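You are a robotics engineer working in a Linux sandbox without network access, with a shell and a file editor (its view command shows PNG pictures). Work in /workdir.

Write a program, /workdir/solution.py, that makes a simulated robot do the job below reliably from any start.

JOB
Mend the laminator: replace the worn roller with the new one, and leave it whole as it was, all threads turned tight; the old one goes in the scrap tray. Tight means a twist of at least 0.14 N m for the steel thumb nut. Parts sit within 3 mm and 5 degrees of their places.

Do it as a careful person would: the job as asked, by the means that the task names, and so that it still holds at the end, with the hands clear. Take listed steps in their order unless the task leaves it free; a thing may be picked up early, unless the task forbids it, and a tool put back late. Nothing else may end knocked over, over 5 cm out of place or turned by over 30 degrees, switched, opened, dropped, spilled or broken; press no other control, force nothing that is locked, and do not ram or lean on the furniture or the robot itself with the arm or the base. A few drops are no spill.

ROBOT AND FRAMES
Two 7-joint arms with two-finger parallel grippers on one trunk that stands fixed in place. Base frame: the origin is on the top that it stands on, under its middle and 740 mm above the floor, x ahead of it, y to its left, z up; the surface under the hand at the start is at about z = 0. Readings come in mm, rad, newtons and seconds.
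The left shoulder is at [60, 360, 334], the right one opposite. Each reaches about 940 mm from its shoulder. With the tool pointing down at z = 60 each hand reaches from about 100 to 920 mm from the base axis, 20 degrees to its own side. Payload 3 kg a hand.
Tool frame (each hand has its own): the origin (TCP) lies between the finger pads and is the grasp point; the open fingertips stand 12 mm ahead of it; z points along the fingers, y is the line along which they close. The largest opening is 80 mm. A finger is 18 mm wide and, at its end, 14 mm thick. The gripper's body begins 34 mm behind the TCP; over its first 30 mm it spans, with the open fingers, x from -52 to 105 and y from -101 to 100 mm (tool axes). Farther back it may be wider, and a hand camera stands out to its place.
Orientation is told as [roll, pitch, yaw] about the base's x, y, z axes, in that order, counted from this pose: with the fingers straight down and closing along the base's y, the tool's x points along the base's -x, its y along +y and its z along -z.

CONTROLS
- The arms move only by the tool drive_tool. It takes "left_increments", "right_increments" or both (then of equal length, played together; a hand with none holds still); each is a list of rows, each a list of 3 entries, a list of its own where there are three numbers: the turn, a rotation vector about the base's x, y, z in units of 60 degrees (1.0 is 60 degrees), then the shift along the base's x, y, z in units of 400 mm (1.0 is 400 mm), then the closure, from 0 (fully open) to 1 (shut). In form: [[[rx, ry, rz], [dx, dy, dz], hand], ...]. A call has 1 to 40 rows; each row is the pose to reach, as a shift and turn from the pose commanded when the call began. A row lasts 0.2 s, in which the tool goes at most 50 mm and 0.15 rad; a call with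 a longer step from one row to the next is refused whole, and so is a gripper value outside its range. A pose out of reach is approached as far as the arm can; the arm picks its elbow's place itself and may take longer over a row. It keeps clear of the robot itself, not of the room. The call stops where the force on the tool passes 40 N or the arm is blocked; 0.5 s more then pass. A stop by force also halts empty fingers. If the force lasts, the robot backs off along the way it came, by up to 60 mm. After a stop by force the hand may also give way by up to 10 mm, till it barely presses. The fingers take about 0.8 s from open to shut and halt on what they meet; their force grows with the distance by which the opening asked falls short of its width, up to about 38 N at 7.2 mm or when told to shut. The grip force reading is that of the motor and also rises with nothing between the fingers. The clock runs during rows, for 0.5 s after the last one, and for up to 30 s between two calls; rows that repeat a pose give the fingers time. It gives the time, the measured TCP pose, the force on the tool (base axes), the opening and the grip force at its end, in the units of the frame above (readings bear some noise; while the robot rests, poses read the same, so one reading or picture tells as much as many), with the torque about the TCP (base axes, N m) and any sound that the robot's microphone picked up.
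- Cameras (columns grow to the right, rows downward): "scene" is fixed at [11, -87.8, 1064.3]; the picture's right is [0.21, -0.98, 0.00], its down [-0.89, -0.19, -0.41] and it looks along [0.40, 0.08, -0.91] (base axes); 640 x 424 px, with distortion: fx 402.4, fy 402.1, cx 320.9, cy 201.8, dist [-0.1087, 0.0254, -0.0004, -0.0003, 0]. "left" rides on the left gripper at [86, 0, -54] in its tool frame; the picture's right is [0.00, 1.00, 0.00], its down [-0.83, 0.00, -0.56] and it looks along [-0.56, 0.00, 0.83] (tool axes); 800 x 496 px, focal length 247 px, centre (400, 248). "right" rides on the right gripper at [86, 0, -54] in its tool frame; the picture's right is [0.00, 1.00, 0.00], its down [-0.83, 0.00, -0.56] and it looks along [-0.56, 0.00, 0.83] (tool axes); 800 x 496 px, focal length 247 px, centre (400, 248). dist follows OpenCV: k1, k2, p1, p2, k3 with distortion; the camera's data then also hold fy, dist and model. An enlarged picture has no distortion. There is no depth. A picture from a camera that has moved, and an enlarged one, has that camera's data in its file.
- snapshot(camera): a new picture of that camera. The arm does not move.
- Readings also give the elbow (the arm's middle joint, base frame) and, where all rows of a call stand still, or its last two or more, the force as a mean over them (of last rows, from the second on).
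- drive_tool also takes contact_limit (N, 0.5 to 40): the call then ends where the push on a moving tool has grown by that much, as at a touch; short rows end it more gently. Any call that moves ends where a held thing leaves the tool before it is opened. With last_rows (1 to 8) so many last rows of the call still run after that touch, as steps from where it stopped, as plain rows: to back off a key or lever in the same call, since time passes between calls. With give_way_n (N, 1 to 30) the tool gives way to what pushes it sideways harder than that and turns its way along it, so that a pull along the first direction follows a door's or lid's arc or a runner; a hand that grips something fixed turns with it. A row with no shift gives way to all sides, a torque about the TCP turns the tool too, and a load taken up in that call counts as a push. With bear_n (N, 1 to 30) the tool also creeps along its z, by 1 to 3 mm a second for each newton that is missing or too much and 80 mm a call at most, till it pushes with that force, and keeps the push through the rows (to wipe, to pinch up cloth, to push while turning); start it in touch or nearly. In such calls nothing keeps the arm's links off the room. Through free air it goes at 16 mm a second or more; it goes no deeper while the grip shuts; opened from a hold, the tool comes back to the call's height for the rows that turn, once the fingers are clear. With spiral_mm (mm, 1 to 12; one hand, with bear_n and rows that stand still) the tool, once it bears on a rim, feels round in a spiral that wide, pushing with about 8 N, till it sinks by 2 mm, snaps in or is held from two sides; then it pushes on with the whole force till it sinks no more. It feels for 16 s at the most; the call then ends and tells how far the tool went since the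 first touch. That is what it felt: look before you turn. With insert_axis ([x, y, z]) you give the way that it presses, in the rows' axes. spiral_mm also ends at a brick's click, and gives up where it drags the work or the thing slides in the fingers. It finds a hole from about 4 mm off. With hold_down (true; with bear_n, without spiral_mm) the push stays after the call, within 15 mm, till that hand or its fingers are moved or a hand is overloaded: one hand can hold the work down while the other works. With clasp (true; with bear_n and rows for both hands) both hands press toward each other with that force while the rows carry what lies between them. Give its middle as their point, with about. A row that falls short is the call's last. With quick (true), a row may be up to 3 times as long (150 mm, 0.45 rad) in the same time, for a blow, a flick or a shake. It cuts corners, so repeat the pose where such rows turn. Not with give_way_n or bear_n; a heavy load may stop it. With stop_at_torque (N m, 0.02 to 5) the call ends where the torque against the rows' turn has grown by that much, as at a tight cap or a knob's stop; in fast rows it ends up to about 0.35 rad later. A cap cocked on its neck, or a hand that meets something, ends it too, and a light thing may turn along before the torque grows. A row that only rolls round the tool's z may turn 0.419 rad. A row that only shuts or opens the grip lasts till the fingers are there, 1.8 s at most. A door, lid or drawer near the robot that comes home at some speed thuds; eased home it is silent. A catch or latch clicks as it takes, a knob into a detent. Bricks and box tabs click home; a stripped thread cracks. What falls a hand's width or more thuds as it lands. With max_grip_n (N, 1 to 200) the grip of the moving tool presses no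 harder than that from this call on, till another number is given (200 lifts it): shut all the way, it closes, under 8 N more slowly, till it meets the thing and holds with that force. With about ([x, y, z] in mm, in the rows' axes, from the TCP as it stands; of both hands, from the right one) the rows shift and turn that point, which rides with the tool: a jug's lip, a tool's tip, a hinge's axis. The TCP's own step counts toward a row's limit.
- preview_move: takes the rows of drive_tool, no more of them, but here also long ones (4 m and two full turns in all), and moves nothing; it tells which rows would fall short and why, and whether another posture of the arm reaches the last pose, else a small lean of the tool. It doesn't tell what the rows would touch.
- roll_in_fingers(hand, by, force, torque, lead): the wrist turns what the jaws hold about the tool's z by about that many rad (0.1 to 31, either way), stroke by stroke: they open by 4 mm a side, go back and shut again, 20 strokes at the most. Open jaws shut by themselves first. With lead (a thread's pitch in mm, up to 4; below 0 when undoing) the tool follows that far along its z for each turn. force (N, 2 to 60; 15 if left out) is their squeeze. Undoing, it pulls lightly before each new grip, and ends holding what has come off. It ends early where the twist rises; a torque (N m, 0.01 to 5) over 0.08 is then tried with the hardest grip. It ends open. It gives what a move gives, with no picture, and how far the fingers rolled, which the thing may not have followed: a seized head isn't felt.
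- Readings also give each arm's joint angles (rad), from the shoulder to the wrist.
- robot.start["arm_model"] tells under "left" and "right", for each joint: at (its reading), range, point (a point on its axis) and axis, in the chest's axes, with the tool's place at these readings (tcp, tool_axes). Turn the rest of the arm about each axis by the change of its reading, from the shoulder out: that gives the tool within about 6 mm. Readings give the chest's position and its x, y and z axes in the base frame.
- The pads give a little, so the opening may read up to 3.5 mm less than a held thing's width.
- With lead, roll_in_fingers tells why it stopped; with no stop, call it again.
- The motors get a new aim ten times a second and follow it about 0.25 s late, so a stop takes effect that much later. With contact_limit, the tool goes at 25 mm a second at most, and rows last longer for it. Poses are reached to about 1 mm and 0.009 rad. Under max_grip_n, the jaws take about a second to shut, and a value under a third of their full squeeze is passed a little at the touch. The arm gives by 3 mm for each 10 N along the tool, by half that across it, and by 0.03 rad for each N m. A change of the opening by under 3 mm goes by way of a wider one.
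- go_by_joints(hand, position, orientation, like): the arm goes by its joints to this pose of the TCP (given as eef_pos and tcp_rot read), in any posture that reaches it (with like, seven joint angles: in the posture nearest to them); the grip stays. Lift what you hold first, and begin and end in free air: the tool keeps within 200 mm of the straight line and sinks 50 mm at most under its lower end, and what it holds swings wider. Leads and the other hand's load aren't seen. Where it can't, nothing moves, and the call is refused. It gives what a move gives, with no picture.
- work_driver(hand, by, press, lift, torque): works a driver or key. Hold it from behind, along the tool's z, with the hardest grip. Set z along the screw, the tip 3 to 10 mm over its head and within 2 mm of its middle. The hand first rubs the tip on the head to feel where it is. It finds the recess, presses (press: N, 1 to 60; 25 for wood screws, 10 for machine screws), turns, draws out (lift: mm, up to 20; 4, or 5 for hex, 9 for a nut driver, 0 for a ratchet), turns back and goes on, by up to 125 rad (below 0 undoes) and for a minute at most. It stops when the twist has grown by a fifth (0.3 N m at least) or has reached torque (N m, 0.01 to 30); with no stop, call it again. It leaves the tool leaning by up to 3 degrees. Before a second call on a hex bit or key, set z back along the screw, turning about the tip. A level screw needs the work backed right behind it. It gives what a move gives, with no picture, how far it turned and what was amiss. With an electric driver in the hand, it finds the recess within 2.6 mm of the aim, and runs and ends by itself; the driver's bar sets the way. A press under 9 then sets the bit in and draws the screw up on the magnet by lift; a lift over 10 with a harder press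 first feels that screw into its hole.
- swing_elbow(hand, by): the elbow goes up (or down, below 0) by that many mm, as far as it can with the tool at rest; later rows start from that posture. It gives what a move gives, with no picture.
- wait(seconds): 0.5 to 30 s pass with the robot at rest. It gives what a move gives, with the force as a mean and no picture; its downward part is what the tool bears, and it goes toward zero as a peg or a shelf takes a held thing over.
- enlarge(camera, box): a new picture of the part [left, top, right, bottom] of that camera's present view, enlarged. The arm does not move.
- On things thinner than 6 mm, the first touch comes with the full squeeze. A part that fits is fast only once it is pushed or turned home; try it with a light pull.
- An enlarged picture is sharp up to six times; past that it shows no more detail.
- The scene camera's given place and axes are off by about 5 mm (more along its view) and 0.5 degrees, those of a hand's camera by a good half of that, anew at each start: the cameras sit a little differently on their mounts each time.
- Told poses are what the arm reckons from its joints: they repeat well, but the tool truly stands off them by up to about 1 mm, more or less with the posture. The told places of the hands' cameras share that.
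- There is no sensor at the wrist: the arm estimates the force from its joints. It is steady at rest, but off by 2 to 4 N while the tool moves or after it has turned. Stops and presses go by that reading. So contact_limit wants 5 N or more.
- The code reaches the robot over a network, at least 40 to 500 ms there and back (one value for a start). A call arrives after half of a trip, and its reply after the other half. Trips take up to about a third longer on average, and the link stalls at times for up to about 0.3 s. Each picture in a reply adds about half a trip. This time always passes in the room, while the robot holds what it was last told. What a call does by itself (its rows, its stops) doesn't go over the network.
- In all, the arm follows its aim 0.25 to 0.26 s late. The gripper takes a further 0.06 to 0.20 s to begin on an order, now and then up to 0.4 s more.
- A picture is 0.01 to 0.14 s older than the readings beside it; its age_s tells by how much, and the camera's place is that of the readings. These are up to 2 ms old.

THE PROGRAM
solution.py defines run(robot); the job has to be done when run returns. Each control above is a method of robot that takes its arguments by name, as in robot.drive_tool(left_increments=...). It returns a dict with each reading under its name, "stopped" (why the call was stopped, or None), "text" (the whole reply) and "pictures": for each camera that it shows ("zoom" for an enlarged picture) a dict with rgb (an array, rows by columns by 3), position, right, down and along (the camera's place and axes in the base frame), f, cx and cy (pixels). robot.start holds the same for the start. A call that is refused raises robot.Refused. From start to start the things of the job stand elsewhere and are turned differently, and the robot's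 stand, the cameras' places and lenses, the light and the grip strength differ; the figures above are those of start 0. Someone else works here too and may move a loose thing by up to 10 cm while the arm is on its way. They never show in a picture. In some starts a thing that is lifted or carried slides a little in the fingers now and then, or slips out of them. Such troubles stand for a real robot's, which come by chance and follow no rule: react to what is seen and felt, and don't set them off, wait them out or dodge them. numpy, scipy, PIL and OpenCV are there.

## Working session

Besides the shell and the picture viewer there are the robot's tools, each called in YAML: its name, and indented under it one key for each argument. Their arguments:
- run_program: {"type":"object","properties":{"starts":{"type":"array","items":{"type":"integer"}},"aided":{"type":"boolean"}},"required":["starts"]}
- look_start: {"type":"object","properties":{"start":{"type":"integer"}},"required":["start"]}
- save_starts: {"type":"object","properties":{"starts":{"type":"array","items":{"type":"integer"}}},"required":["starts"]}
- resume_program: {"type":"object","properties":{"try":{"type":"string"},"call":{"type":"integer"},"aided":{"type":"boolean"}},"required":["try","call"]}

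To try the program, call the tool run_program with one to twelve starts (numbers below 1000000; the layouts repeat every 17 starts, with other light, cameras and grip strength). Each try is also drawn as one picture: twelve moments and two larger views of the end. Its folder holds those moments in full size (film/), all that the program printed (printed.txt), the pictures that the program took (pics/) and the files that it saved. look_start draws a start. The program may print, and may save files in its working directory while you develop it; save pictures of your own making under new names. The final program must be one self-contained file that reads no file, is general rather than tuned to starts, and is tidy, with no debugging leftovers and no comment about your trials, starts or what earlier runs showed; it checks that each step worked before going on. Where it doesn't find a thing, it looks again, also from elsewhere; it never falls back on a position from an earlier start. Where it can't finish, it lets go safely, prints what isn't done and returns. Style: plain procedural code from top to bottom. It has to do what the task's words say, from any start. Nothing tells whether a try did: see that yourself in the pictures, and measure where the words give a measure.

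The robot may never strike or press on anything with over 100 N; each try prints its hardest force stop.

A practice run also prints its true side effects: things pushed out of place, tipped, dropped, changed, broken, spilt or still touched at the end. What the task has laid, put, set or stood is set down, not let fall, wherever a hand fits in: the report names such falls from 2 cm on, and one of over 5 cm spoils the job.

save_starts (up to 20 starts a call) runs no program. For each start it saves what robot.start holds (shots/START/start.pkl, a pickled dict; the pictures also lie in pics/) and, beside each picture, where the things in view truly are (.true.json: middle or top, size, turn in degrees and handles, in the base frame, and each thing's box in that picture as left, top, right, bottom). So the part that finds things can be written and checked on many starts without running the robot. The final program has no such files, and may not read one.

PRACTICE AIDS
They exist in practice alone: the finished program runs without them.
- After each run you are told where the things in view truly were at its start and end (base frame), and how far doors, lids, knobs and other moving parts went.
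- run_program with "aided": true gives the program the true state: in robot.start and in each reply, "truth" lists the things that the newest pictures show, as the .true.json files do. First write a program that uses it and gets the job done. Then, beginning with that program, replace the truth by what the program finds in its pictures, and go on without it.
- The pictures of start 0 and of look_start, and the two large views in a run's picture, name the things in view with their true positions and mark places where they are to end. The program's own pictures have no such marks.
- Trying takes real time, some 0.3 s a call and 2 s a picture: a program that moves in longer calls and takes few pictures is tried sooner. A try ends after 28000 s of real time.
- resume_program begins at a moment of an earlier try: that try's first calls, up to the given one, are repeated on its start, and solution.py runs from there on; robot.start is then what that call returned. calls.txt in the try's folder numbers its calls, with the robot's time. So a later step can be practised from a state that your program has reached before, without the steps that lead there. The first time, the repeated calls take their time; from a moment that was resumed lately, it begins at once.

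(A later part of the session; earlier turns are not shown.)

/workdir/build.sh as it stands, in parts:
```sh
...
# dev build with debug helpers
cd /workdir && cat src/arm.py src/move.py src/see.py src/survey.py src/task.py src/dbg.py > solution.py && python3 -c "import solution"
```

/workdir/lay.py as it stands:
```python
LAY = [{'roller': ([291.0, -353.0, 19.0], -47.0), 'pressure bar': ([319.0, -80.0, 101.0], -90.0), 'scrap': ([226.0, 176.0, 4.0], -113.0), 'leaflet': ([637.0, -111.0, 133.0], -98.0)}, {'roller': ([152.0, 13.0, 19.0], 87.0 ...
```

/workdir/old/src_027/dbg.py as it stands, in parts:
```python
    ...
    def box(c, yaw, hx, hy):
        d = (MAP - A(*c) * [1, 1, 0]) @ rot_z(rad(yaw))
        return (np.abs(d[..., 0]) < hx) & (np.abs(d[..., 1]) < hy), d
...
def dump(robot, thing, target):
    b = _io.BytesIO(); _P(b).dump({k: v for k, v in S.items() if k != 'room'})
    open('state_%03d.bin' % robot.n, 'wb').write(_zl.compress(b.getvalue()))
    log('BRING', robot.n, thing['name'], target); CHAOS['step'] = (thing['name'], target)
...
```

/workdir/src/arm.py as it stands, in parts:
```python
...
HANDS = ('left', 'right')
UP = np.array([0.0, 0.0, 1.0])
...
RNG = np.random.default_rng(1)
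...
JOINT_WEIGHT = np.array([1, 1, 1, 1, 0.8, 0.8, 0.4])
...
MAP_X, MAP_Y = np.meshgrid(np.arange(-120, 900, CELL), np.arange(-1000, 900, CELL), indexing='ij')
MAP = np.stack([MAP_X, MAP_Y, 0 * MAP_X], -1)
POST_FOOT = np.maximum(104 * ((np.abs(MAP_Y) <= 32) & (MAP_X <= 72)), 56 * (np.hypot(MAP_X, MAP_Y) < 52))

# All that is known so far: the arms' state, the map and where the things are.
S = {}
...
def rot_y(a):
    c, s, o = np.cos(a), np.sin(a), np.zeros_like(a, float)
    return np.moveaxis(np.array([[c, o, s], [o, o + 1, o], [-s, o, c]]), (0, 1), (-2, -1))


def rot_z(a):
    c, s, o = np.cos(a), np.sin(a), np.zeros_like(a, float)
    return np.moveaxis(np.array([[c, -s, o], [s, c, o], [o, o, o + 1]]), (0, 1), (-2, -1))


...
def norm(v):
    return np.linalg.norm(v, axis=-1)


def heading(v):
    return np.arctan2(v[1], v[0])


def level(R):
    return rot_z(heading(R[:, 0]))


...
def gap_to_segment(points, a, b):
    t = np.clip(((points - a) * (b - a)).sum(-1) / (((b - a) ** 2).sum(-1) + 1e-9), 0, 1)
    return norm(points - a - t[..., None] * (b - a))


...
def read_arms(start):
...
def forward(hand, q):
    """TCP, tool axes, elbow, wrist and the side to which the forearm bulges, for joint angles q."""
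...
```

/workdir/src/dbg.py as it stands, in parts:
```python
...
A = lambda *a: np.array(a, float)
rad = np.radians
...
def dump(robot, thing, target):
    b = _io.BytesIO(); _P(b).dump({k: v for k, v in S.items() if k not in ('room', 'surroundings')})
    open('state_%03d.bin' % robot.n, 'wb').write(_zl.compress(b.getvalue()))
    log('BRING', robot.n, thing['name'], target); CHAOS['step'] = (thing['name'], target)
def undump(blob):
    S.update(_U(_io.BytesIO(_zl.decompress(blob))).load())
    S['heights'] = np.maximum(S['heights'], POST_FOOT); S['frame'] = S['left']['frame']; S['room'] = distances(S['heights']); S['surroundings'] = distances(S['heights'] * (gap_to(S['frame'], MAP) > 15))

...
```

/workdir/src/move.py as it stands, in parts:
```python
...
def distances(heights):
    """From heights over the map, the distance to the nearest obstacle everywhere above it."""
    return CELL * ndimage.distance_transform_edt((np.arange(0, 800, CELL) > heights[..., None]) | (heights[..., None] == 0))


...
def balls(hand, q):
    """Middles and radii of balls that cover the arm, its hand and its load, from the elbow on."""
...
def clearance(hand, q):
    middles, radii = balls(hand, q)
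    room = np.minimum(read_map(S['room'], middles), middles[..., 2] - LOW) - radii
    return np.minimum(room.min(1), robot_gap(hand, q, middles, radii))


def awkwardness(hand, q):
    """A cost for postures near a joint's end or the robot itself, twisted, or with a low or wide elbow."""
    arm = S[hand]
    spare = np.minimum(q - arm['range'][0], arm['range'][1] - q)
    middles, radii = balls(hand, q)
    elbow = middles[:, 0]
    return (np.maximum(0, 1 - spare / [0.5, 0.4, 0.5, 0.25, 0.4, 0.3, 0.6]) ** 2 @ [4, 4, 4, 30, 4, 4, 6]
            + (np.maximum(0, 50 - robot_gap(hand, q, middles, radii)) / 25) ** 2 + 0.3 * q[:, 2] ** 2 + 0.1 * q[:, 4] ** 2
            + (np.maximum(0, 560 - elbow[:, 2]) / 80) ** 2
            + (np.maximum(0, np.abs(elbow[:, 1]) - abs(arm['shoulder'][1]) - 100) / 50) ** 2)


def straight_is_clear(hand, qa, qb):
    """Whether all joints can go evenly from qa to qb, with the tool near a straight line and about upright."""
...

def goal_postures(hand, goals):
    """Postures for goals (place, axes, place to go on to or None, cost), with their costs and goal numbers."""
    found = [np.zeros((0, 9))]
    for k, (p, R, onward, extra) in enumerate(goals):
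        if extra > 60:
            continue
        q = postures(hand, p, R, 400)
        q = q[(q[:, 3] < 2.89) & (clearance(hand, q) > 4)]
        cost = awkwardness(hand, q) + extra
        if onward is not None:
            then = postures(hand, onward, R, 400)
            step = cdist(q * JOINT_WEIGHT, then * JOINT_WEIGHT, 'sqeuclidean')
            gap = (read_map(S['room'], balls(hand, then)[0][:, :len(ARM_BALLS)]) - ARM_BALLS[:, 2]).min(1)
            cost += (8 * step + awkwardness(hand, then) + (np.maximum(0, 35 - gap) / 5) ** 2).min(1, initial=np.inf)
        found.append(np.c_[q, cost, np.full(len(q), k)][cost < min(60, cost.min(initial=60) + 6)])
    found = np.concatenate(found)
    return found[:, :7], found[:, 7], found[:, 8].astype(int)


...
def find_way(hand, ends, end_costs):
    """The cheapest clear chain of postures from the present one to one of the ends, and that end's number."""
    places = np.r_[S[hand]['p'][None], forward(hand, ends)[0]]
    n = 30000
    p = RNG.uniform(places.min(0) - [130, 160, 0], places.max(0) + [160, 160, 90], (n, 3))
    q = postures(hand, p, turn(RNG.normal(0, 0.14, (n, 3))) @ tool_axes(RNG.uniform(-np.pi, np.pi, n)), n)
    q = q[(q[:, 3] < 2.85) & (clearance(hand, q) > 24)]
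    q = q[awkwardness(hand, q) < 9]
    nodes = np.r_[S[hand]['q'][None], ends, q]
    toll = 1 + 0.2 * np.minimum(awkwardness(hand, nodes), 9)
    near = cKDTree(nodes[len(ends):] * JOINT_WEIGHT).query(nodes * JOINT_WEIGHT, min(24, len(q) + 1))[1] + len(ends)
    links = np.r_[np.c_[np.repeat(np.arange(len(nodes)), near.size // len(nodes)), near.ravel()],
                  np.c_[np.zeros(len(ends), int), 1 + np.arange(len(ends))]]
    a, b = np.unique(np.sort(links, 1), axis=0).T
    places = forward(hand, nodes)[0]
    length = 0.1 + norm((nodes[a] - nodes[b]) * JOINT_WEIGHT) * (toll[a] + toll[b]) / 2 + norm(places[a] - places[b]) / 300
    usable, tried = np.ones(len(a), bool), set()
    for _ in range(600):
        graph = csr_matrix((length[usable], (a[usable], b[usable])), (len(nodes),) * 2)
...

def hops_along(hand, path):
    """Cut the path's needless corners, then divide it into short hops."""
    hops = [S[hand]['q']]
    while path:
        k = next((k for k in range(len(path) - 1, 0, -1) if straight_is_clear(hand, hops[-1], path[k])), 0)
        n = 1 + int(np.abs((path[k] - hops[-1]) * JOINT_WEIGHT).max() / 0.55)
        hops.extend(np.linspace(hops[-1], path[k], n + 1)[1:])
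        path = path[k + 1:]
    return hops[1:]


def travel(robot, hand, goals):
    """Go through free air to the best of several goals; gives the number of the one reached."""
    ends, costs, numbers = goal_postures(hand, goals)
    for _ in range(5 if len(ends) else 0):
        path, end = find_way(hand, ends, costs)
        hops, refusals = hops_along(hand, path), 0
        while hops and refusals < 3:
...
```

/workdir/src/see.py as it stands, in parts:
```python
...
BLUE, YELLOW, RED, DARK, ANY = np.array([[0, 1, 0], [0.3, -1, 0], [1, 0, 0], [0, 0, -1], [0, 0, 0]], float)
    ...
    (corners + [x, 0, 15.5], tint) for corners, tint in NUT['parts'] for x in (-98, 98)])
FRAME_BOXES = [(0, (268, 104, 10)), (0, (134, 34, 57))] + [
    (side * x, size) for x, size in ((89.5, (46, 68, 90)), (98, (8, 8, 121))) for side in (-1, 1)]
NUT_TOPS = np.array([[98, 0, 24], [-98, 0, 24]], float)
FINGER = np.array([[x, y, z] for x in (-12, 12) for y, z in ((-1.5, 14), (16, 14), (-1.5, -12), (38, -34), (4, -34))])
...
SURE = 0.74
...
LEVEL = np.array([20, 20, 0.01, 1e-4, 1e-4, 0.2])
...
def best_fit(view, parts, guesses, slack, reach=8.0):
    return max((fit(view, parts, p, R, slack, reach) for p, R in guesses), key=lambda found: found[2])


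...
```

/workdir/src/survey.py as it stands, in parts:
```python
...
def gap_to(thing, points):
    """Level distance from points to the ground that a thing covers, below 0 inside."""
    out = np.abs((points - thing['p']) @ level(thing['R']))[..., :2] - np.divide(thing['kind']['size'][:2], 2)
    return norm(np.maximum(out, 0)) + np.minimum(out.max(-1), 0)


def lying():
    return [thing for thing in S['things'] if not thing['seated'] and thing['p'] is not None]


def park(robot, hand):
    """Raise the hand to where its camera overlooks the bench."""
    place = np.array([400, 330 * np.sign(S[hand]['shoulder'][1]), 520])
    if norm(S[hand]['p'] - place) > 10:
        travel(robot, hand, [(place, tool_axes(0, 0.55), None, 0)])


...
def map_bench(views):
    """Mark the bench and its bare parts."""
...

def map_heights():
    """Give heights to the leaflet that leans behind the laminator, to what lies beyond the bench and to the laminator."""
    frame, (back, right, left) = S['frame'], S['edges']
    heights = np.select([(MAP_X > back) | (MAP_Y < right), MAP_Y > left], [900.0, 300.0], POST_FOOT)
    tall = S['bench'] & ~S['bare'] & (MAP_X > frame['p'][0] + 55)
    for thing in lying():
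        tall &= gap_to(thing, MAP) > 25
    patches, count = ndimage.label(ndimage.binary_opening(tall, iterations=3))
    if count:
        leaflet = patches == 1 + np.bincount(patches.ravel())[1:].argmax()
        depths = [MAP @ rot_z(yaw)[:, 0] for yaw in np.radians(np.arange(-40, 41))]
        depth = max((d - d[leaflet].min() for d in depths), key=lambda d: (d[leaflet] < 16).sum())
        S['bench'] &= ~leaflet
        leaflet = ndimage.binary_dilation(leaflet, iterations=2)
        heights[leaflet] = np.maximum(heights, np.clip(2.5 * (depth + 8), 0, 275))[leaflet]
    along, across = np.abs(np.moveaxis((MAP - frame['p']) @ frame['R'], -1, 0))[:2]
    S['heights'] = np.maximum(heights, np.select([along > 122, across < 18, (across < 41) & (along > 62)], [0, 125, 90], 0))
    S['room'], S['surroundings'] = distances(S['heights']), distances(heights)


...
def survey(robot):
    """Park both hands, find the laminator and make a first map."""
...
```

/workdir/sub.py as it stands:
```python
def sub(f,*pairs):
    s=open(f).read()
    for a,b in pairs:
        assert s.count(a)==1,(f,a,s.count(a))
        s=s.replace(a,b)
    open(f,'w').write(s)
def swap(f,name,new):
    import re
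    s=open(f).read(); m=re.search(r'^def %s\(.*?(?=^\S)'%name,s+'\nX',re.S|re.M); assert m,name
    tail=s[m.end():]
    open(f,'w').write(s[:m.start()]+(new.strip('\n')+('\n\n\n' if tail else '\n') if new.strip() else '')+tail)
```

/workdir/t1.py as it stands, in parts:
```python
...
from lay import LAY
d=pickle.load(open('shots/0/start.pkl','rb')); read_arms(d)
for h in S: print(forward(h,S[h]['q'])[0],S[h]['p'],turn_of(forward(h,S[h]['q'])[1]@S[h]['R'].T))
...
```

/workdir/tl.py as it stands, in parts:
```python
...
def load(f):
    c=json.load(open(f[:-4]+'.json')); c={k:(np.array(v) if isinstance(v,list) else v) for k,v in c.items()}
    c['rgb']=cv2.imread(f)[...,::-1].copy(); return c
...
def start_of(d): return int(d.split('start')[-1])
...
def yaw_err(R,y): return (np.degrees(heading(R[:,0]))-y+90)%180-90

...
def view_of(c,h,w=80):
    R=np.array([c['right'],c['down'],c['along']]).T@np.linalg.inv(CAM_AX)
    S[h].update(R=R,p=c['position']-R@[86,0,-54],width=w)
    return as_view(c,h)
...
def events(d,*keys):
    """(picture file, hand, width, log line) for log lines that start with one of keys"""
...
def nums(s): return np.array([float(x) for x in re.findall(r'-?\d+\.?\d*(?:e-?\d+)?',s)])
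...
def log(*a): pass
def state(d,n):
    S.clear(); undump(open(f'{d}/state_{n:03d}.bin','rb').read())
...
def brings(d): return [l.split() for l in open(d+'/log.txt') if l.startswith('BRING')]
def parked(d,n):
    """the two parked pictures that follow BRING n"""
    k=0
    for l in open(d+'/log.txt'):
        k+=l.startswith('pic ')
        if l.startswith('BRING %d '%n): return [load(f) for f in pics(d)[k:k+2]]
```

```bash
cd /workdir; f() { grep -v "^pic\|^glimpse\|^MOUNT\|^mount\|^hop" runs/029_start$1/log.txt | cut -c1-200; }; f 104 | grep -A8 "TROUBLE the bar" | tail -6; cat > t40.py <<'E'
from tl import *
d='runs/029_start104'
ev=events(d,'at grip bar','level bar')
for e in ev[-7:]: print(e[0],e[3][:80])
E
python3 t40.py; cat t36.py; cat t35.py
```

```text
BRING 232 bar seat
level bar support 0.93 None [ 520.26 -360.48    7.  ] 65.8 |T 
STEP bar seat [ inf 3.56] [2.28 3.63] right
level bar support 0.87 None [ 520.83 -360.08    7.  ] 65.8 |T 
glide right [ 516.73 -369.2    86.4 ] -> [ 516.2 -369.6   86.6] F [-0.3 -0.8 -1.7] w 48.0 [-0.06  0.23  0.04  2.54 -0.03  0.36 -1.15] {} None [] 841.7
glide right [ 516.73 -369.2    14.4 ] -> [ 517.4 -368.8   14.4] F [3.3 2.4 1.9] w 48.0 [-0.05  0.46  0.02  2.49 -0.06  0.2  -1.13] {'contact_limit': 12} None [] 845.3
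runs/029_start104/pics/181_right.png level bar support 0.88 None [ 601.   -384.91    7.  ] 60.3 |T
runs/029_start104/pics/251_zoom.png level bar support 0.91 None [ 600.46 -385.28    7.  ] 60.4 |T
runs/029_start104/pics/255_right.png level bar support 0.85 None [ 600.88 -385.01    7.  ] 60.3 |T
runs/029_start104/pics/258_right.png at grip bar support 0.00 [ 600.38 -384.51    7.  ] [-0.5  0.5  0. ] |T
runs/029_start104/pics/267_zoom.png level bar support 0.93 None [ 520.26 -360.48    7.  ] 65.8 |T
runs/029_start104/pics/271_right.png level bar support 0.87 None [ 520.83 -360.08    7.  ] 65.8 |T
runs/029_start104/pics/275_right.png at grip bar support 1.00 [ 521.01 -359.25    7.01] [0.18 0.84 0.  ] |T
from tl import *
ims=[]
for s in (10,5,7):
    d=f'runs/028_start{s}'; n=int([l for l in open(d+'/log.txt') if l.startswith('BRING')][0].split()[1]); state(d,n)
    row=[]
    c0,yaw=LAY[s]['leaflet']; R=rot_z(rad(yaw+90)); p=A(*c0)*[1,1,0]
    for h,c in zip(HANDS,parked(d,n)):
        v=view_of(c,h); im=cv2.resize(c['rgb'][...,::-1],None,fx=2,fy=2,interpolation=cv2.INTER_CUBIC)
        for dep,col in ((96,(0,255,0)),(134,(0,0,255))):
            C=A([-96.5,-210,0],[-96.5,210,0],[dep-96.5,210,265],[dep-96.5,-210,265]); u=((project(v,p+C@R.T)[0]+.5)*2-.5).round().astype(np.int32)
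            cv2.polylines(im,[u],True,col,1,cv2.LINE_AA)
        C=A([-96.5,-210,0],[-96.5,210,0],[96.5,210,0],[96.5,-210,0]); u=((project(v,p+C@R.T)[0]+.5)*2-.5).round().astype(np.int32); cv2.polylines(im,[u],True,(255,0,255),1,cv2.LINE_AA)
        m=(project(v,p+100*UP)[0]*2).astype(int); x0=np.clip(m[0]-400,0,800); y0=np.clip(m[1]-250,0,492)
        row.append(im[y0:y0+500,x0:x0+800])
    ims.append(np.hstack(row))
cv2.imwrite('m.png',np.vstack(ims))
from tl import *
def why(d,n=None):
    l=[l.split() for l in open(d+'/log.txt') if l.startswith('BRING')]; l=l[-1] if n is None else next(x for x in l if int(x[1])==n)
    state(d,int(l[1])); S['blocked']=[]; t=thing(l[2]); k=t['kind']; F=S['frame']
    print('==',d[5:],t['name'],t['p'].round(),k.get('quarters'),'yaw %.0f pitch %.0f'%(np.degrees(heading(t['R'][:,0])),np.degrees(np.arcsin(t['R'][2,0]))),'rel',(t['p']-F['p'])[:2].round(),'leaflet gap %.0f'%read_map(S['surroundings'],t['p'][None])[0])
    goals,used=grip_goals(t,t['p'],t['R'],True)
    for (hv,ax,tcp,c),(yaw,grip) in sorted(zip(goals,used),key=lambda g:g[0][3])[:3]:
        out=[]
        for h in HANDS:
            q=postures(h,hv,ax,400); q=q[q[:,3]<2.89]
            if len(q):
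                m,r=balls(h,q); g=read_map(S['room'],m)-r; rg=robot_gap(h,q,m,r); i=np.minimum(g.min(1),rg).argmax()
                out.append('%s n%d room %.0f(b%d) robot %.0f cost %.0f'%(h[0],len(q),g[i].min(),g[i].argmin(),rg[i],least_cost(h,[(hv,ax,tcp,c)])))
            else: out.append(h[0]+' none')
        print('   ',grip,'dir %.0f'%np.degrees(heading(-ax[:,0])),'c %.0f'%c,*out)
    print('    goals',len(goals))
if __name__=='__main__':
    for d in sorted(glob.glob(sys.argv[1])):
        if 'Done' not in open(d+'/printed.txt').read(): why(d)
```

```bash
cd /workdir; for s in 101 102 103 104 105 106 107 108 109 110 111; do echo -n "$s: "; grep "^twist" runs/029_start$s/log.txt | awk '{printf "%.2f ", $3}'; echo; done; cat lay.py | head -8 | cut -c1-300; python3 - <<'E'
import sys; sys.path.insert(0,'/workdir')
from lay import LAY
import numpy as np
for s in range(17):
    c,y=LAY[s]['leaflet']; b=LAY[s]['pressure bar'][0]; a=np.radians(y+90); n=np.array([np.cos(a),np.sin(a)]); foot=np.array(c[:2])-96.5*n
    f=lambda yy: foot[0]-(yy-foot[1])*np.tan(a)-b[0]
    print(s,y+90,'foot from centre line at y-134,0,+134:',[round(f(b[1]+d)) for d in (-134,0,134)],'leaflet y off',round(foot[1]-b[1]))
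E
```

```text
101: 0.49 0.40 
102: -0.01 0.05 0.12 0.31 0.48 
103: 0.42 0.52 
104: 0.38 0.49 
105: 0.37 0.39 
106: 0.46 0.61 
107: 0.50 0.59 
108: 0.52 0.71 
109: 0.34 0.39 
110: 0.41 0.39 
111: 0.44 0.42 
LAY = [{'roller': ([291.0, -353.0, 19.0], -47.0), 'pressure bar': ([319.0, -80.0, 101.0], -90.0), 'scrap': ([226.0, 176.0, 4.0], -113.0), 'leaflet': ([637.0, -111.0, 133.0], -98.0)}, {'roller': ([152.0, 13.0, 19.0], 87.0), 'pressure bar': ([319.0, 70.0, 101.0], -90.0), 'scrap': ([233.0, 291.0, 4.0],
0 -8.0 foot from centre line at y-134,0,+134: [206, 225, 244] leaflet y off -18
1 -17.0 foot from centre line at y-134,0,+134: [141, 182, 223] leaflet y off 49
2 0.0 foot from centre line at y-134,0,+134: [134, 134, 134] leaflet y off 72
3 -18.0 foot from centre line at y-134,0,+134: [142, 185, 229] leaflet y off 34
4 14.0 foot from centre line at y-134,0,+134: [151, 118, 84] leaflet y off 5
5 -4.0 foot from centre line at y-134,0,+134: [132, 141, 151] leaflet y off 6
6 -17.0 foot from centre line at y-134,0,+134: [111, 151, 192] leaflet y off 66
7 -10.0 foot from centre line at y-134,0,+134: [66, 90, 113] leaflet y off 127
8 -8.0 foot from centre line at y-134,0,+134: [74, 92, 111] leaflet y off 121
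9 -1.0 foot from centre line at y-134,0,+134: [217, 219, 222] leaflet y off -105
10 12.0 foot from centre line at y-134,0,+134: [171, 143, 114] leaflet y off -149
11 -7.0 foot from centre line at y-134,0,+134: [179, 195, 212] leaflet y off 81
12 17.0 foot from centre line at y-134,0,+134: [209, 168, 127] leaflet y off -74
13 15.0 foot from centre line at y-134,0,+134: [171, 135, 99] leaflet y off 39
14 15.0 foot from centre line at y-134,0,+134: [153, 117, 81] leaflet y off -25
15 -15.0 foot from centre line at y-134,0,+134: [85, 121, 157] leaflet y off 65
16 -4.0 foot from centre line at y-134,0,+134: [202, 211, 220] leaflet y off -45
```

```bash
cd /workdir; cat > t41.py <<'E'
from tl import *
def first_guess():
    frame=S['frame']
    tall = S['bench'] & ~S['bare'] & (MAP_X > frame['p'][0] + 55)
    for t in lying(): tall &= gap_to(t, MAP) > 25
    patches, count = ndimage.label(ndimage.binary_opening(tall, iterations=3))
    cells = MAP[patches == 1 + np.bincount(patches.ravel())[1:].argmax()]
    R = max((rot_z(yaw) for yaw in np.radians(np.arange(-40, 41))), key=lambda R: (cells @ R[:, 0] < (cells @ R[:, 0]).min() + 16).sum())
    c = cells @ R
    foot = c[c[:,0] < c[:,0].min()+24]
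    return R @ [c[:,0].min()-4, (foot[:,1].min()+foot[:,1].max())/2, 0], R, np.ptp(foot[:,1])
SHEET=[(np.array([[x,y,z] for x,z in ((0,0),(153,265)) for y in (-210,210)],float),ANY)]
for d in sorted(glob.glob('runs/029_start*'))+['runs/028_start%d'%s for s in (10,11,12,13,14)]:
    s=start_of(d)%17; n=int(brings(d)[0][1]); state(d,n)
    views=[view_of(c,h) for h,c in zip(HANDS,parked(d,n))]
    map_bench(views)
    c0,yaw=LAY[s]['leaflet']; Rt=rot_z(rad(yaw+90)); pt=A(*c0)*[1,1,0]-96.5*Rt[:,0]
    p,R,w=first_guess(); out='%s guess %s %.0f w%.0f |'%(d[5:],((p-pt)@Rt)[:2].round(),yaw_err(R,yaw+90),w)
    for v in views:
        t0=time.time(); q,Q,sup=best_fit(v,SHEET,[(p+y*R[:,1],R) for y in (-40,0,40)],LEVEL,24)
        out+=' %.2f %s %.1f (%.1fs)'%(sup,((q-pt)@Rt)[:2].round(1),yaw_err(Q,yaw+90),time.time()-t0)
    print(out)
E
python3 t41.py
```

```text
029_start100 guess [-3.  2.] 1 w411 | 0.99 [ 0.5 -1.3] -0.1 (0.3s) 0.96 [-2.2  0.3] 1.1 (0.3s)
029_start101 guess [-9.  7.] 3 w416 | 1.00 [ -2.8 -17.8] -0.1 (0.3s) 1.00 [ 0.1 -0.4] 0.2 (0.3s)
029_start102 guess [-11. -26.] 3 w361 | 1.00 [ 0.  -3.7] -0.4 (0.2s) 0.99 [ 4.  -3.1] -0.4 (0.3s)
029_start103 guess [-4.  7.] -1 w405 | 0.99 [-1.  -2.4] -1.0 (0.3s) 0.99 [1.2 0.5] -0.1 (0.2s)
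029_start104 guess [-4. 10.] -1 w408 | 0.99 [-1.9  1.8] -0.7 (0.3s) 0.98 [-1.7  0.5] -0.1 (0.3s)
029_start105 guess [-13.  -1.] 2 w408 | 1.00 [-0.6 -2.6] -0.6 (0.2s) 1.00 [-1.2 -1.6] -0.3 (0.3s)
029_start106 guess [-4. -2.] 0 w404 | 0.99 [-3.3 -2.2] -1.2 (0.4s) 0.99 [-0.8  0.8] 0.1 (0.4s)
029_start107 guess [-3.  2.] 0 w393 | 1.00 [ 0.5 -1.7] -0.0 (0.3s) 0.99 [-2.4 -2. ] 0.4 (0.3s)
029_start108 guess [-6.  7.] 0 w402 | 0.99 [-1.7  0.6] -0.5 (0.3s) 0.98 [-2.2  1.4] 0.7 (0.2s)
029_start109 guess [-4.  2.] 1 w388 | 1.00 [0.  0.2] 0.4 (0.4s) 0.98 [-1.1  1.3] 0.7 (0.3s)
029_start110 guess [-5. 11.] 0 w405 | 1.00 [-0.2  0.9] -0.2 (0.4s) 0.98 [-1.9 -0.9] 0.2 (0.2s)
029_start111 guess [-4. 64.] 0 w624 | 0.99 [-0.6 -1.1] -0.1 (0.2s) 1.00 [ 0.7 -0.5] -0.1 (0.2s)
028_start10 guess [ -4. -13.] 1 w411 | 0.98 [ 1.8 -2.8] 0.3 (0.4s) 0.99 [-2.  -1.8] 0.3 (0.3s)
028_start11 guess [-4. -0.] 0 w395 | 0.99 [-0.4 -3.9] -0.6 (0.3s) 0.99 [-0.4 -0.6] 1.0 (0.3s)
028_start12 guess [-7. -9.] 0 w412 | 0.99 [-4.5 -1.8] -0.1 (0.3s) 1.00 [-2.9 -1.4] 0.3 (0.2s)
028_start13 guess [-5. -6.] 0 w408 | 0.99 [-1.3 -0.2] -0.0 (0.3s) 0.99 [-1.   0.1] 0.3 (0.4s)
028_start14 guess [-4.  2.] -1 w404 | 0.98 [1.3 3.7] -0.6 (0.3s) 0.99 [-2.   1.6] -0.3 (0.3s)
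```

```bash
cd /workdir; for s in 103 110 108; do grep "STEP worn" runs/029_start$s/log.txt; done; grep -h REFUSED runs/029_start*/log.txt runs/028_start*/log.txt | awk '{print}' | sed 's/.*\] \[/[/' | cut -c1-60 | sort | uniq -c | sort -rn | awk 'NR%3==1' | head -30; grep -c REFUSED runs/029_start*/log.txt | tr '\n' ' '
```

```text
STEP worn roller tray [1.22 0.63] [15.75   inf] left
STEP worn roller tray [3.55  inf] [18.75   inf] left
STEP worn roller tray [6.56  inf] [21.75   inf] left
STEP worn roller tray [9.47  inf] [24.75   inf] left
STEP worn roller tray [1.26 0.65] [11.35   inf] left
STEP worn roller tray [3.62  inf] [14.51   inf] left
STEP worn roller tray [6.61  inf] [17.51   inf] left
STEP worn roller tray [2.05 1.03] [6.86 9.02] left
      7 [-0.22  0.05  0.23  2.84 -2.8  -0.34 -2.39] it found no way 
      5 [-0.47  0.06  0.29  2.83 -2.72 -0.31 -2.21] it found no way 
      3 [-0.32  0.08  0.3   2.8  -2.8  -0.34 -2.25] it found no way 
      3 [ 1.17  0.16  0.14  2.03 -0.25  0.54 -2.7 ] it found no way 
      3 [ 0.08  0.13  1.22  2.16 -0.43  0.53 -2.59] it found no way 
      2 [ 0.08  0.06 -0.11  2.81 -2.72 -0.35 -2.27] it found no way 
      1 [-0.35  0.06  0.12  2.83 -2.69 -0.32 -2.28] it found no way 
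      1 [-0.24  0.06 -0.23  2.68 -1.93 -0.05 -3.01] it found no way 
      1 [-0.12 -0.05  0.48  2.75  2.03 -0.01  1.53] it found no way 
      1 [-0.08  0.08  0.14  2.79 -2.82 -0.35 -2.33] it found no way 
      1 [ 0.66  0.22 -1.05  2.66 -2.28 -0.38  2.05] it found no way 
      1 [ 0.18  0.12 -0.62  2.57 -2.4  -0.41 -0.6 ] it found no way 
runs/029_start100/log.txt:3 runs/029_start101/log.txt:1 runs/029_start102/log.txt:0 runs/029_start103/log.txt:45 runs/029_start104/log.txt:0 runs/029_start105/log.txt:0 runs/029_start106/log.txt:0 runs/029_start107/log.txt:0 runs/029_start108/log.txt:3 runs/029_start109/log.txt:0 runs/029_start110/log.txt:13 runs/029_start111/log.txt:0 
```

```bash
cd /workdir; cat > t42.py <<'E'
from tl import *
read_arms(pickle.load(open('shots/0/start.pkl','rb')))
print(S['left']['range'],S['left']['signs'],S['right']['signs'])
acc=[];ref=[]
for f in glob.glob('runs/02[5789]_start*/log.txt'):
    for l in open(f):
        if l.startswith('REFUSED'):
            h=l.split()[1]; n=nums(l[:l.rindex(']')]); ref.append((h,n[-7:],n[:7]))
        elif l.startswith('hop') and 'dq' in l:
            h=l.split()[1]; n=nums(l[:l.index('dq')]); acc.append((h,n[-7:],float(l.split('dq')[1].split()[0])))
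def feats(h,q):
    m,r=balls(h,q[None]); m=m[0]; own=S[h]['shoulder']; H=m[6:]; rh=r[6:]
    axle=65*rot_z(q[0]*S[h]['signs'][0])[:,1]
    col=(gap_to_segment(H,own*[1,1,0],own)-rh); ax=(gap_to_segment(H,own-axle,own+axle)-rh); up=gap_to_segment(H,own,m[0])-rh
    fa=(cdist(H[3:],m[1:4])-rh[3:,None]-r[1:4])
    return 'col %.0f(%d) axle %.0f(%d) upper %.0f(%d) fore %.0f%s'%(col.min(),col.argmin(),ax.min(),ax.argmin(),up.min(),up.argmin(),fa.min(),tuple(int(a) for a in np.unravel_index(fa.argmin(),fa.shape))),A(col.min(),ax.min(),up.min(),fa.min())
seen=set()
for h,q,q0 in ref:
    k=(h,)+tuple((q*3).round())
    if k in seen: continue
    seen.add(k); print(h[0],q,feats(h,q)[0],forward(h,q)[0].round())
F=np.array([feats(h,q)[1] for h,q,dq in acc if dq<0.06]); print(len(F),np.percentile(F,[0,0.1,0.5,2],axis=0).round())
pickle.dump((acc,ref),open('hops.pkl','wb'))
E
python3 t42.py
```

```text
[[-2.86 -1.73 -2.86  0.1  -2.86 -0.58 -3.65]
 [ 2.86  1.73  2.86  3.04  2.86  3.12  2.08]] [-1.  1. -1.  1. -1.  1. -1.] [1. 1. 1. 1. 1. 1. 1.]
r [-1.87 -0.22  1.26  2.73 -1.39 -0.04 -2.49] col 277(0) axle 213(0) upper 256(0) fore 172(8, 2) [ 438. -554.  164.]
l [ 0.89  0.17  0.42  2.02 -0.34  0.55 -2.64] col 549(0) axle 526(0) upper 389(0) fore 181(0, 2) [ 244. -273.  330.]
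l [ 1.17  0.16  0.14  2.03 -0.25  0.54 -2.7 ] col 547(0) axle 541(0) upper 389(0) fore 181(0, 2) [ 237. -272.  324.]
r [-0.56 -0.26  1.55  2.77 -1.54 -0.18 -2.4 ] col 249(0) axle 187(0) upper 230(0) fore 166(8, 2) [204. -10. 125.]
r [-0.54 -0.03  1.51  2.8  -0.94  0.05 -2.68] col 290(0) axle 226(0) upper 272(0) fore 173(8, 2) [241.   4. 131.]
r [-0.12 -0.05  0.48  2.75  2.03 -0.01  1.53] col 220(0) axle 216(0) upper 210(0) fore 140(8, 2) [ 423. -315.  138.]
l [ 0.18  0.12 -0.62  2.57 -2.4  -0.41 -0.6 ] col 245(0) axle 224(0) upper 213(0) fore 120(8, 2) [395. 410. 136.]
l [-0.15  0.05  0.17  2.83 -2.8  -0.34 -2.39] col 87(8) axle 141(0) upper 140(0) fore 140(7, 2) [241. 303.  99.]
l [ 0.    0.06 -0.02  2.82 -2.75 -0.35 -2.31] col 89(8) axle 153(0) upper 144(0) fore 142(7, 2) [247. 305.  99.]
l [-0.22  0.05  0.23  2.84 -2.8  -0.34 -2.39] col 82(8) axle 134(0) upper 137(0) fore 140(7, 2) [236. 305.  99.]
l [-0.23  0.07  0.23  2.81 -2.8  -0.34 -2.29] col 91(8) axle 144(0) upper 145(0) fore 143(7, 2) [248. 305.  98.]
r [ 0.46 -0.06 -1.08  2.64 -1.52  0.02 -1.79] col 296(0) axle 252(0) upper 270(0) fore 160(7, 2) [ 478. -546.  189.]
l [ 0.47  0.61  0.95  2.19 -1.02  0.98  0.57] col 416(5) axle 404(5) upper 410(0) fore 148(2, 2) [ 181. -143.   98.]
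l [-0.08 -0.1   0.88  2.7  -2.04 -0.23 -2.14] col 230(0) axle 174(0) upper 211(0) fore 165(7, 2) [233.  32. 162.]
l [ 0.37  0.22 -1.2   2.58 -2.03 -0.32 -3.32] col 264(0) axle 214(0) upper 231(0) fore 128(7, 2) [387. 572. 136.]
l [-0.46  0.07  0.14  2.81 -2.74 -0.33 -2.33] col 96(8) axle 150(0) upper 147(0) fore 143(7, 2) [262. 363.  97.]
r [1.2  0.25 0.09 1.71 0.08 1.63 0.23] col 470(5) axle 465(5) upper 364(5) fore 92(2, 2) [193. 158. 327.]
r [-0.14  0.1   0.04  2.5  -2.76 -0.38 -0.67] col 250(0) axle 248(0) upper 215(0) fore 120(7, 2) [ 403. -334.  141.]
r [-0.24  0.06 -0.23  2.68 -1.93 -0.05 -3.01] col 248(0) axle 248(0) upper 231(0) fore 149(8, 2) [ 435. -450.  123.]
l [ 2.53  0.11 -1.63  2.74 -1.86 -0.22 -2.68] col 232(0) axle 170(0) upper 214(0) fore 150(7, 2) [194.  23. 135.]
l [-0.15  0.05 -0.05  2.84 -2.68 -0.32 -2.27] col 90(8) axle 149(0) upper 141(0) fore 146(7, 2) [256. 333.  97.]
r [-0.01 -0.06 -0.07  2.71  1.52  0.07  0.33] col 277(0) axle 261(0) upper 259(0) fore 163(7, 2) [ 474. -466.  169.]
l [-0.41 -0.07  1.29  2.67 -1.9  -0.1   0.95] col 252(0) axle 188(0) upper 232(0) fore 167(1, 2) [240.  -0. 155.]
l [ 0.08  0.13  1.22  2.16 -0.43  0.53 -2.59] col 512(0) axle 456(0) upper 387(0) fore 182(0, 2) [ 238. -233.  330.]
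l [-0.67  0.34  1.57  2.31 -0.25  0.91  0.55] col 398(5) axle 335(5) upper 393(5) fore 146(2, 2) [364. -32. 238.]
l [ 0.15  0.12 -0.59  2.57 -2.4  -0.41 -0.6 ] col 245(0) axle 226(0) upper 213(0) fore 120(8, 2) [395. 409. 136.]
l [ 0.66  0.22 -1.05  2.66 -2.28 -0.38  2.05] col 190(5) axle 182(0) upper 201(0) fore 129(7, 2) [363. 396. 106.]
l [ 0.45 -0.07 -0.48  2.82 -2.46 -0.13 -0.72] col 166(0) axle 160(0) upper 159(0) fore 132(8, 2) [335. 289. 119.]
l [-0.07  0.14 -0.05  2.67 -2.71 -0.36 -1.93] col 150(8) axle 199(10) upper 182(0) fore 149(8, 2) [314. 327.  99.]
5898 [[ 97. 107. 148.  31.]
 [103. 129. 151.  47.]
 [155. 157. 177.  49.]
 [227. 211. 223.  51.]]
```

```bash
cd /workdir; cat > e1.py <<'E'
from sub import sub, swap
sub('src/arm.py',("POST_FOOT = np.maximum(104 * ((np.abs(MAP_Y) <= 32) & (MAP_X <= 72)), 56 * (np.hypot(MAP_X, MAP_Y) < 52))\n",""))
swap('src/move.py','robot_gap','''
def stand(hand, q):
    """Rods (two ends and a radius) that cover an arm's column and shoulder, with the margin that the robot keeps."""
    shoulder, axle = S[hand]['shoulder'], 65 * rot_z(q[:, 0] * S[hand]['signs'][0])[:, None, :, 1]
    return [(shoulder * [1, 1, 0], shoulder - 100 * UP, 97), (shoulder - axle, shoulder + axle, 66)]


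def robot_gap(hand, q, middles, radii):
    """Least distance from these balls to the robot's stand, its camera post and the other arm."""
    other = HANDS[hand == 'left']
    theirs, their_radii = balls(other, S[other]['q'][None])
    rods = stand(hand, q) + stand(other, S[other]['q'][None])
    rods += [(S[other]['shoulder'], theirs[0, 0], 80), (0 * UP, np.array([-20, 0, 1000.0]), 30)]
    fixed = np.min([gap_to_segment(middles[:, 2:], a, b) - r for a, b, r in rods], 0) - radii[2:]
    moving = (cdist(middles.reshape(-1, 3), theirs[0]) - their_radii).min(1).reshape(len(q), len(radii)) - radii - 10
    return np.minimum(fixed.min(1), moving.min(1))
''')
sub('src/move.py',("0.3 * q[:, 2] ** 2 + 0.1 * q[:, 4] ** 2","0.3 * q[:, 2] ** 2 + 0.4 * q[:, 4] ** 2"),
("""    q = q[(q[:, 3] < 2.85) & (clearance(hand, q) > 24)]
    q = q[awkwardness(hand, q) < 9]
    nodes = np.r_[S[hand]['q'][None], ends, q]
""","""    q = q[(q[:, 3] < 2.85) & (clearance(hand, q) > 24)]
    q = q[awkwardness(hand, q) < 9]
    ways_out = S[hand]['q'] + RNG.uniform(0, 0.3, (1000, 1)) * (q[RNG.integers(len(q), size=1000)] - S[hand]['q']) if len(q) else q
    nodes = np.r_[S[hand]['q'][None], ends, q, ways_out[roomy(hand, ways_out)][:150]]
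"""),
("min(24, len(q) + 1))[1]","min(24, len(nodes) - len(ends)))[1]"),
("""def goal_postures(""","""def roomy(hand, q):
    \"\"\"Which postures may be passed on the way: clear of everything, and with the tool about upright.\"\"\"
    return (clearance(hand, q) > 24) & (forward(hand, q)[1][:, 2, 2] < -0.88)


def goal_postures("""))
swap('src/move.py','hops_along','''
def hops_along(hand, path):
    """Cut the path's needless corners, draw the others in, then divide it into short hops."""
    corners = [S[hand]['q']]
    while path:
        k = next((k for k in range(len(path) - 1, 0, -1) if straight_is_clear(hand, corners[-1], path[k])), 0)
        corners, path = corners + [path[k]], path[k + 1:]
    for share in (0.8, 0.5, 0.5, 0.25, 0.25):
        for k in range(1, len(corners) - 1):
            a, b = corners[k - 1], corners[k + 1]
            line = np.linspace(a, b, 21)
            q = corners[k] + share * (line[norm((line - corners[k]) * JOINT_WEIGHT).argmin()] - corners[k])
            if roomy(hand, q[None])[0] and straight_is_clear(hand, a, q) and straight_is_clear(hand, q, b):
                corners[k] = q
    return [q for a, b in zip(corners, corners[1:])
            for q in np.linspace(a, b, 2 + int(np.abs((b - a) * JOINT_WEIGHT).max() / 0.55))[1:]]
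''')
sub('src/see.py',("""FRAME_BOXES = [(0, (268, 104, 10)), (0, (134, 34, 57))] + [
    (side * x, size) for x, size in ((89.5, (46, 68, 90)), (98, (8, 8, 121))) for side in (-1, 1)]
""","""LEAFLET = [(np.array([[x, y, z] for x, z in ((0, 0), (153, 265)) for y in (-210, 210)], float), ANY)]
FRAME_BOXES = [(0, (268, 104, 10)), (0, (134, 34, 57))] + [
    (side * x, size) for x, size in ((89.5, (46, 68, 90)), (98, (8, 8, 121))) for side in (-1, 1)]
"""))
swap('src/survey.py','map_heights','''
def solid(p, R, size):
    return dict(p=p, R=R, kind=dict(size=size))


def find_leaflet(views):
    """The middle of the foot of the leaflet that leans behind the laminator and its axes, if there is one."""
    tall = S['bench'] & ~S['bare'] & (MAP_X > S['frame']['p'][0] + 55)
    for thing in lying():
        tall &= gap_to(thing, MAP) > 25
    patches, count = ndimage.label(ndimage.binary_opening(tall, iterations=3))
    if not count:
        return None
    covered = patches == 1 + np.bincount(patches.ravel())[1:].argmax()
    S['bench'] &= ~covered
    turned = [(MAP[covered] @ rot_z(yaw), rot_z(yaw)) for yaw in np.radians(np.arange(-40, 41))]
    cells, R = max(turned, key=lambda t: (t[0][:, 0] < t[0][:, 0].min() + 16).sum())
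    foot = cells[cells[:, 0] < cells[:, 0].min() + 24]
    p = R @ [foot[:, 0].min() - 4, foot[:, 1].mean(), 0]
    view = min(views, key=lambda v: norm(v['eye'] - p))
    place, axes, support = best_fit(view, LEAFLET, [(p + y * R[:, 1], R) for y in (-80, -40, 0, 40, 80)], LEVEL, 24)
    log('LEAFLET', place, np.degrees(heading(axes[:, 0])), support)  # DEBUG
    return (place, level(axes)) if support > SURE else (p, R)


def map_fixtures(leaflet):
    """Set up boxes and a map of heights for what stays: the laminator, the camera post's foot, leaflet and walls."""
    frame, (back, right, left) = S['frame'], S['edges']
    foot = [solid(np.array([0, 0, 52.0]), np.eye(3), (144, 64, 104)), solid(28 * UP, np.eye(3), (100, 100, 56))]
    S['fixtures'] = foot + [solid(frame['p'] * [1, 1, 0] + frame['R'] @ [x, 0, size[2] / 2], frame['R'], size)
                            for x, size in FRAME_BOXES]
    along, across = np.abs(np.moveaxis((MAP - frame['p']) @ frame['R'], -1, 0))[:2]
    heights = [np.select([(MAP_X > back) | (MAP_Y < right), MAP_Y > left], [900.0, 300.0], 0),
               np.select([along > 122, across < 18, (across < 41) & (along > 62)], [0, 125, 90], 0)]
    heights += [box['kind']['size'][2] * (gap_to(box, MAP) <= 0) for box in foot]
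    if leaflet:
        p, R = leaflet
        slope = R @ rot_y(-np.pi / 3)
        S['fixtures'].append(solid(p + slope @ [153, 0, -40], slope, (310, 428, 84)))
        depth, across = np.moveaxis((MAP - p) @ R, -1, 0)[:2]
        heights.append(np.clip(1.73 * (depth + 8), 0, 275) * (depth < 205) * (np.abs(across) < 220))
    S['heights'] = np.max(heights, 0)
    S['room'] = distances(S['heights'])
''')
sub('src/survey.py',("    map_heights()\n","    map_fixtures(find_leaflet(views))\n"))
sub('src/dbg.py',("k not in ('room', 'surroundings')","k != 'room'"),
("""S['heights'] = np.maximum(S['heights'], POST_FOOT); S['frame'] = S['left']['frame']; S['room'] = distances(S['heights']); S['surroundings'] = distances(S['heights'] * (gap_to(S['frame'], MAP) > 15))""",
"""S['frame'] = S['left']['frame']; S['room'] = distances(S['heights'])"""))
E
python3 e1.py && cat >> tl.py <<'E'
def state2(d,n):
    """an old state, with fixtures from the true leaflet"""
    state(d,n)
    if 'fixtures' not in S:
        c0,yaw=LAY[start_of(d)%17]['leaflet']; R=rot_z(rad(yaw+90)); map_fixtures((A(*c0)*[1,1,0]-96.5*R[:,0],R))
E
./build.sh
```

```text
(no output)
```

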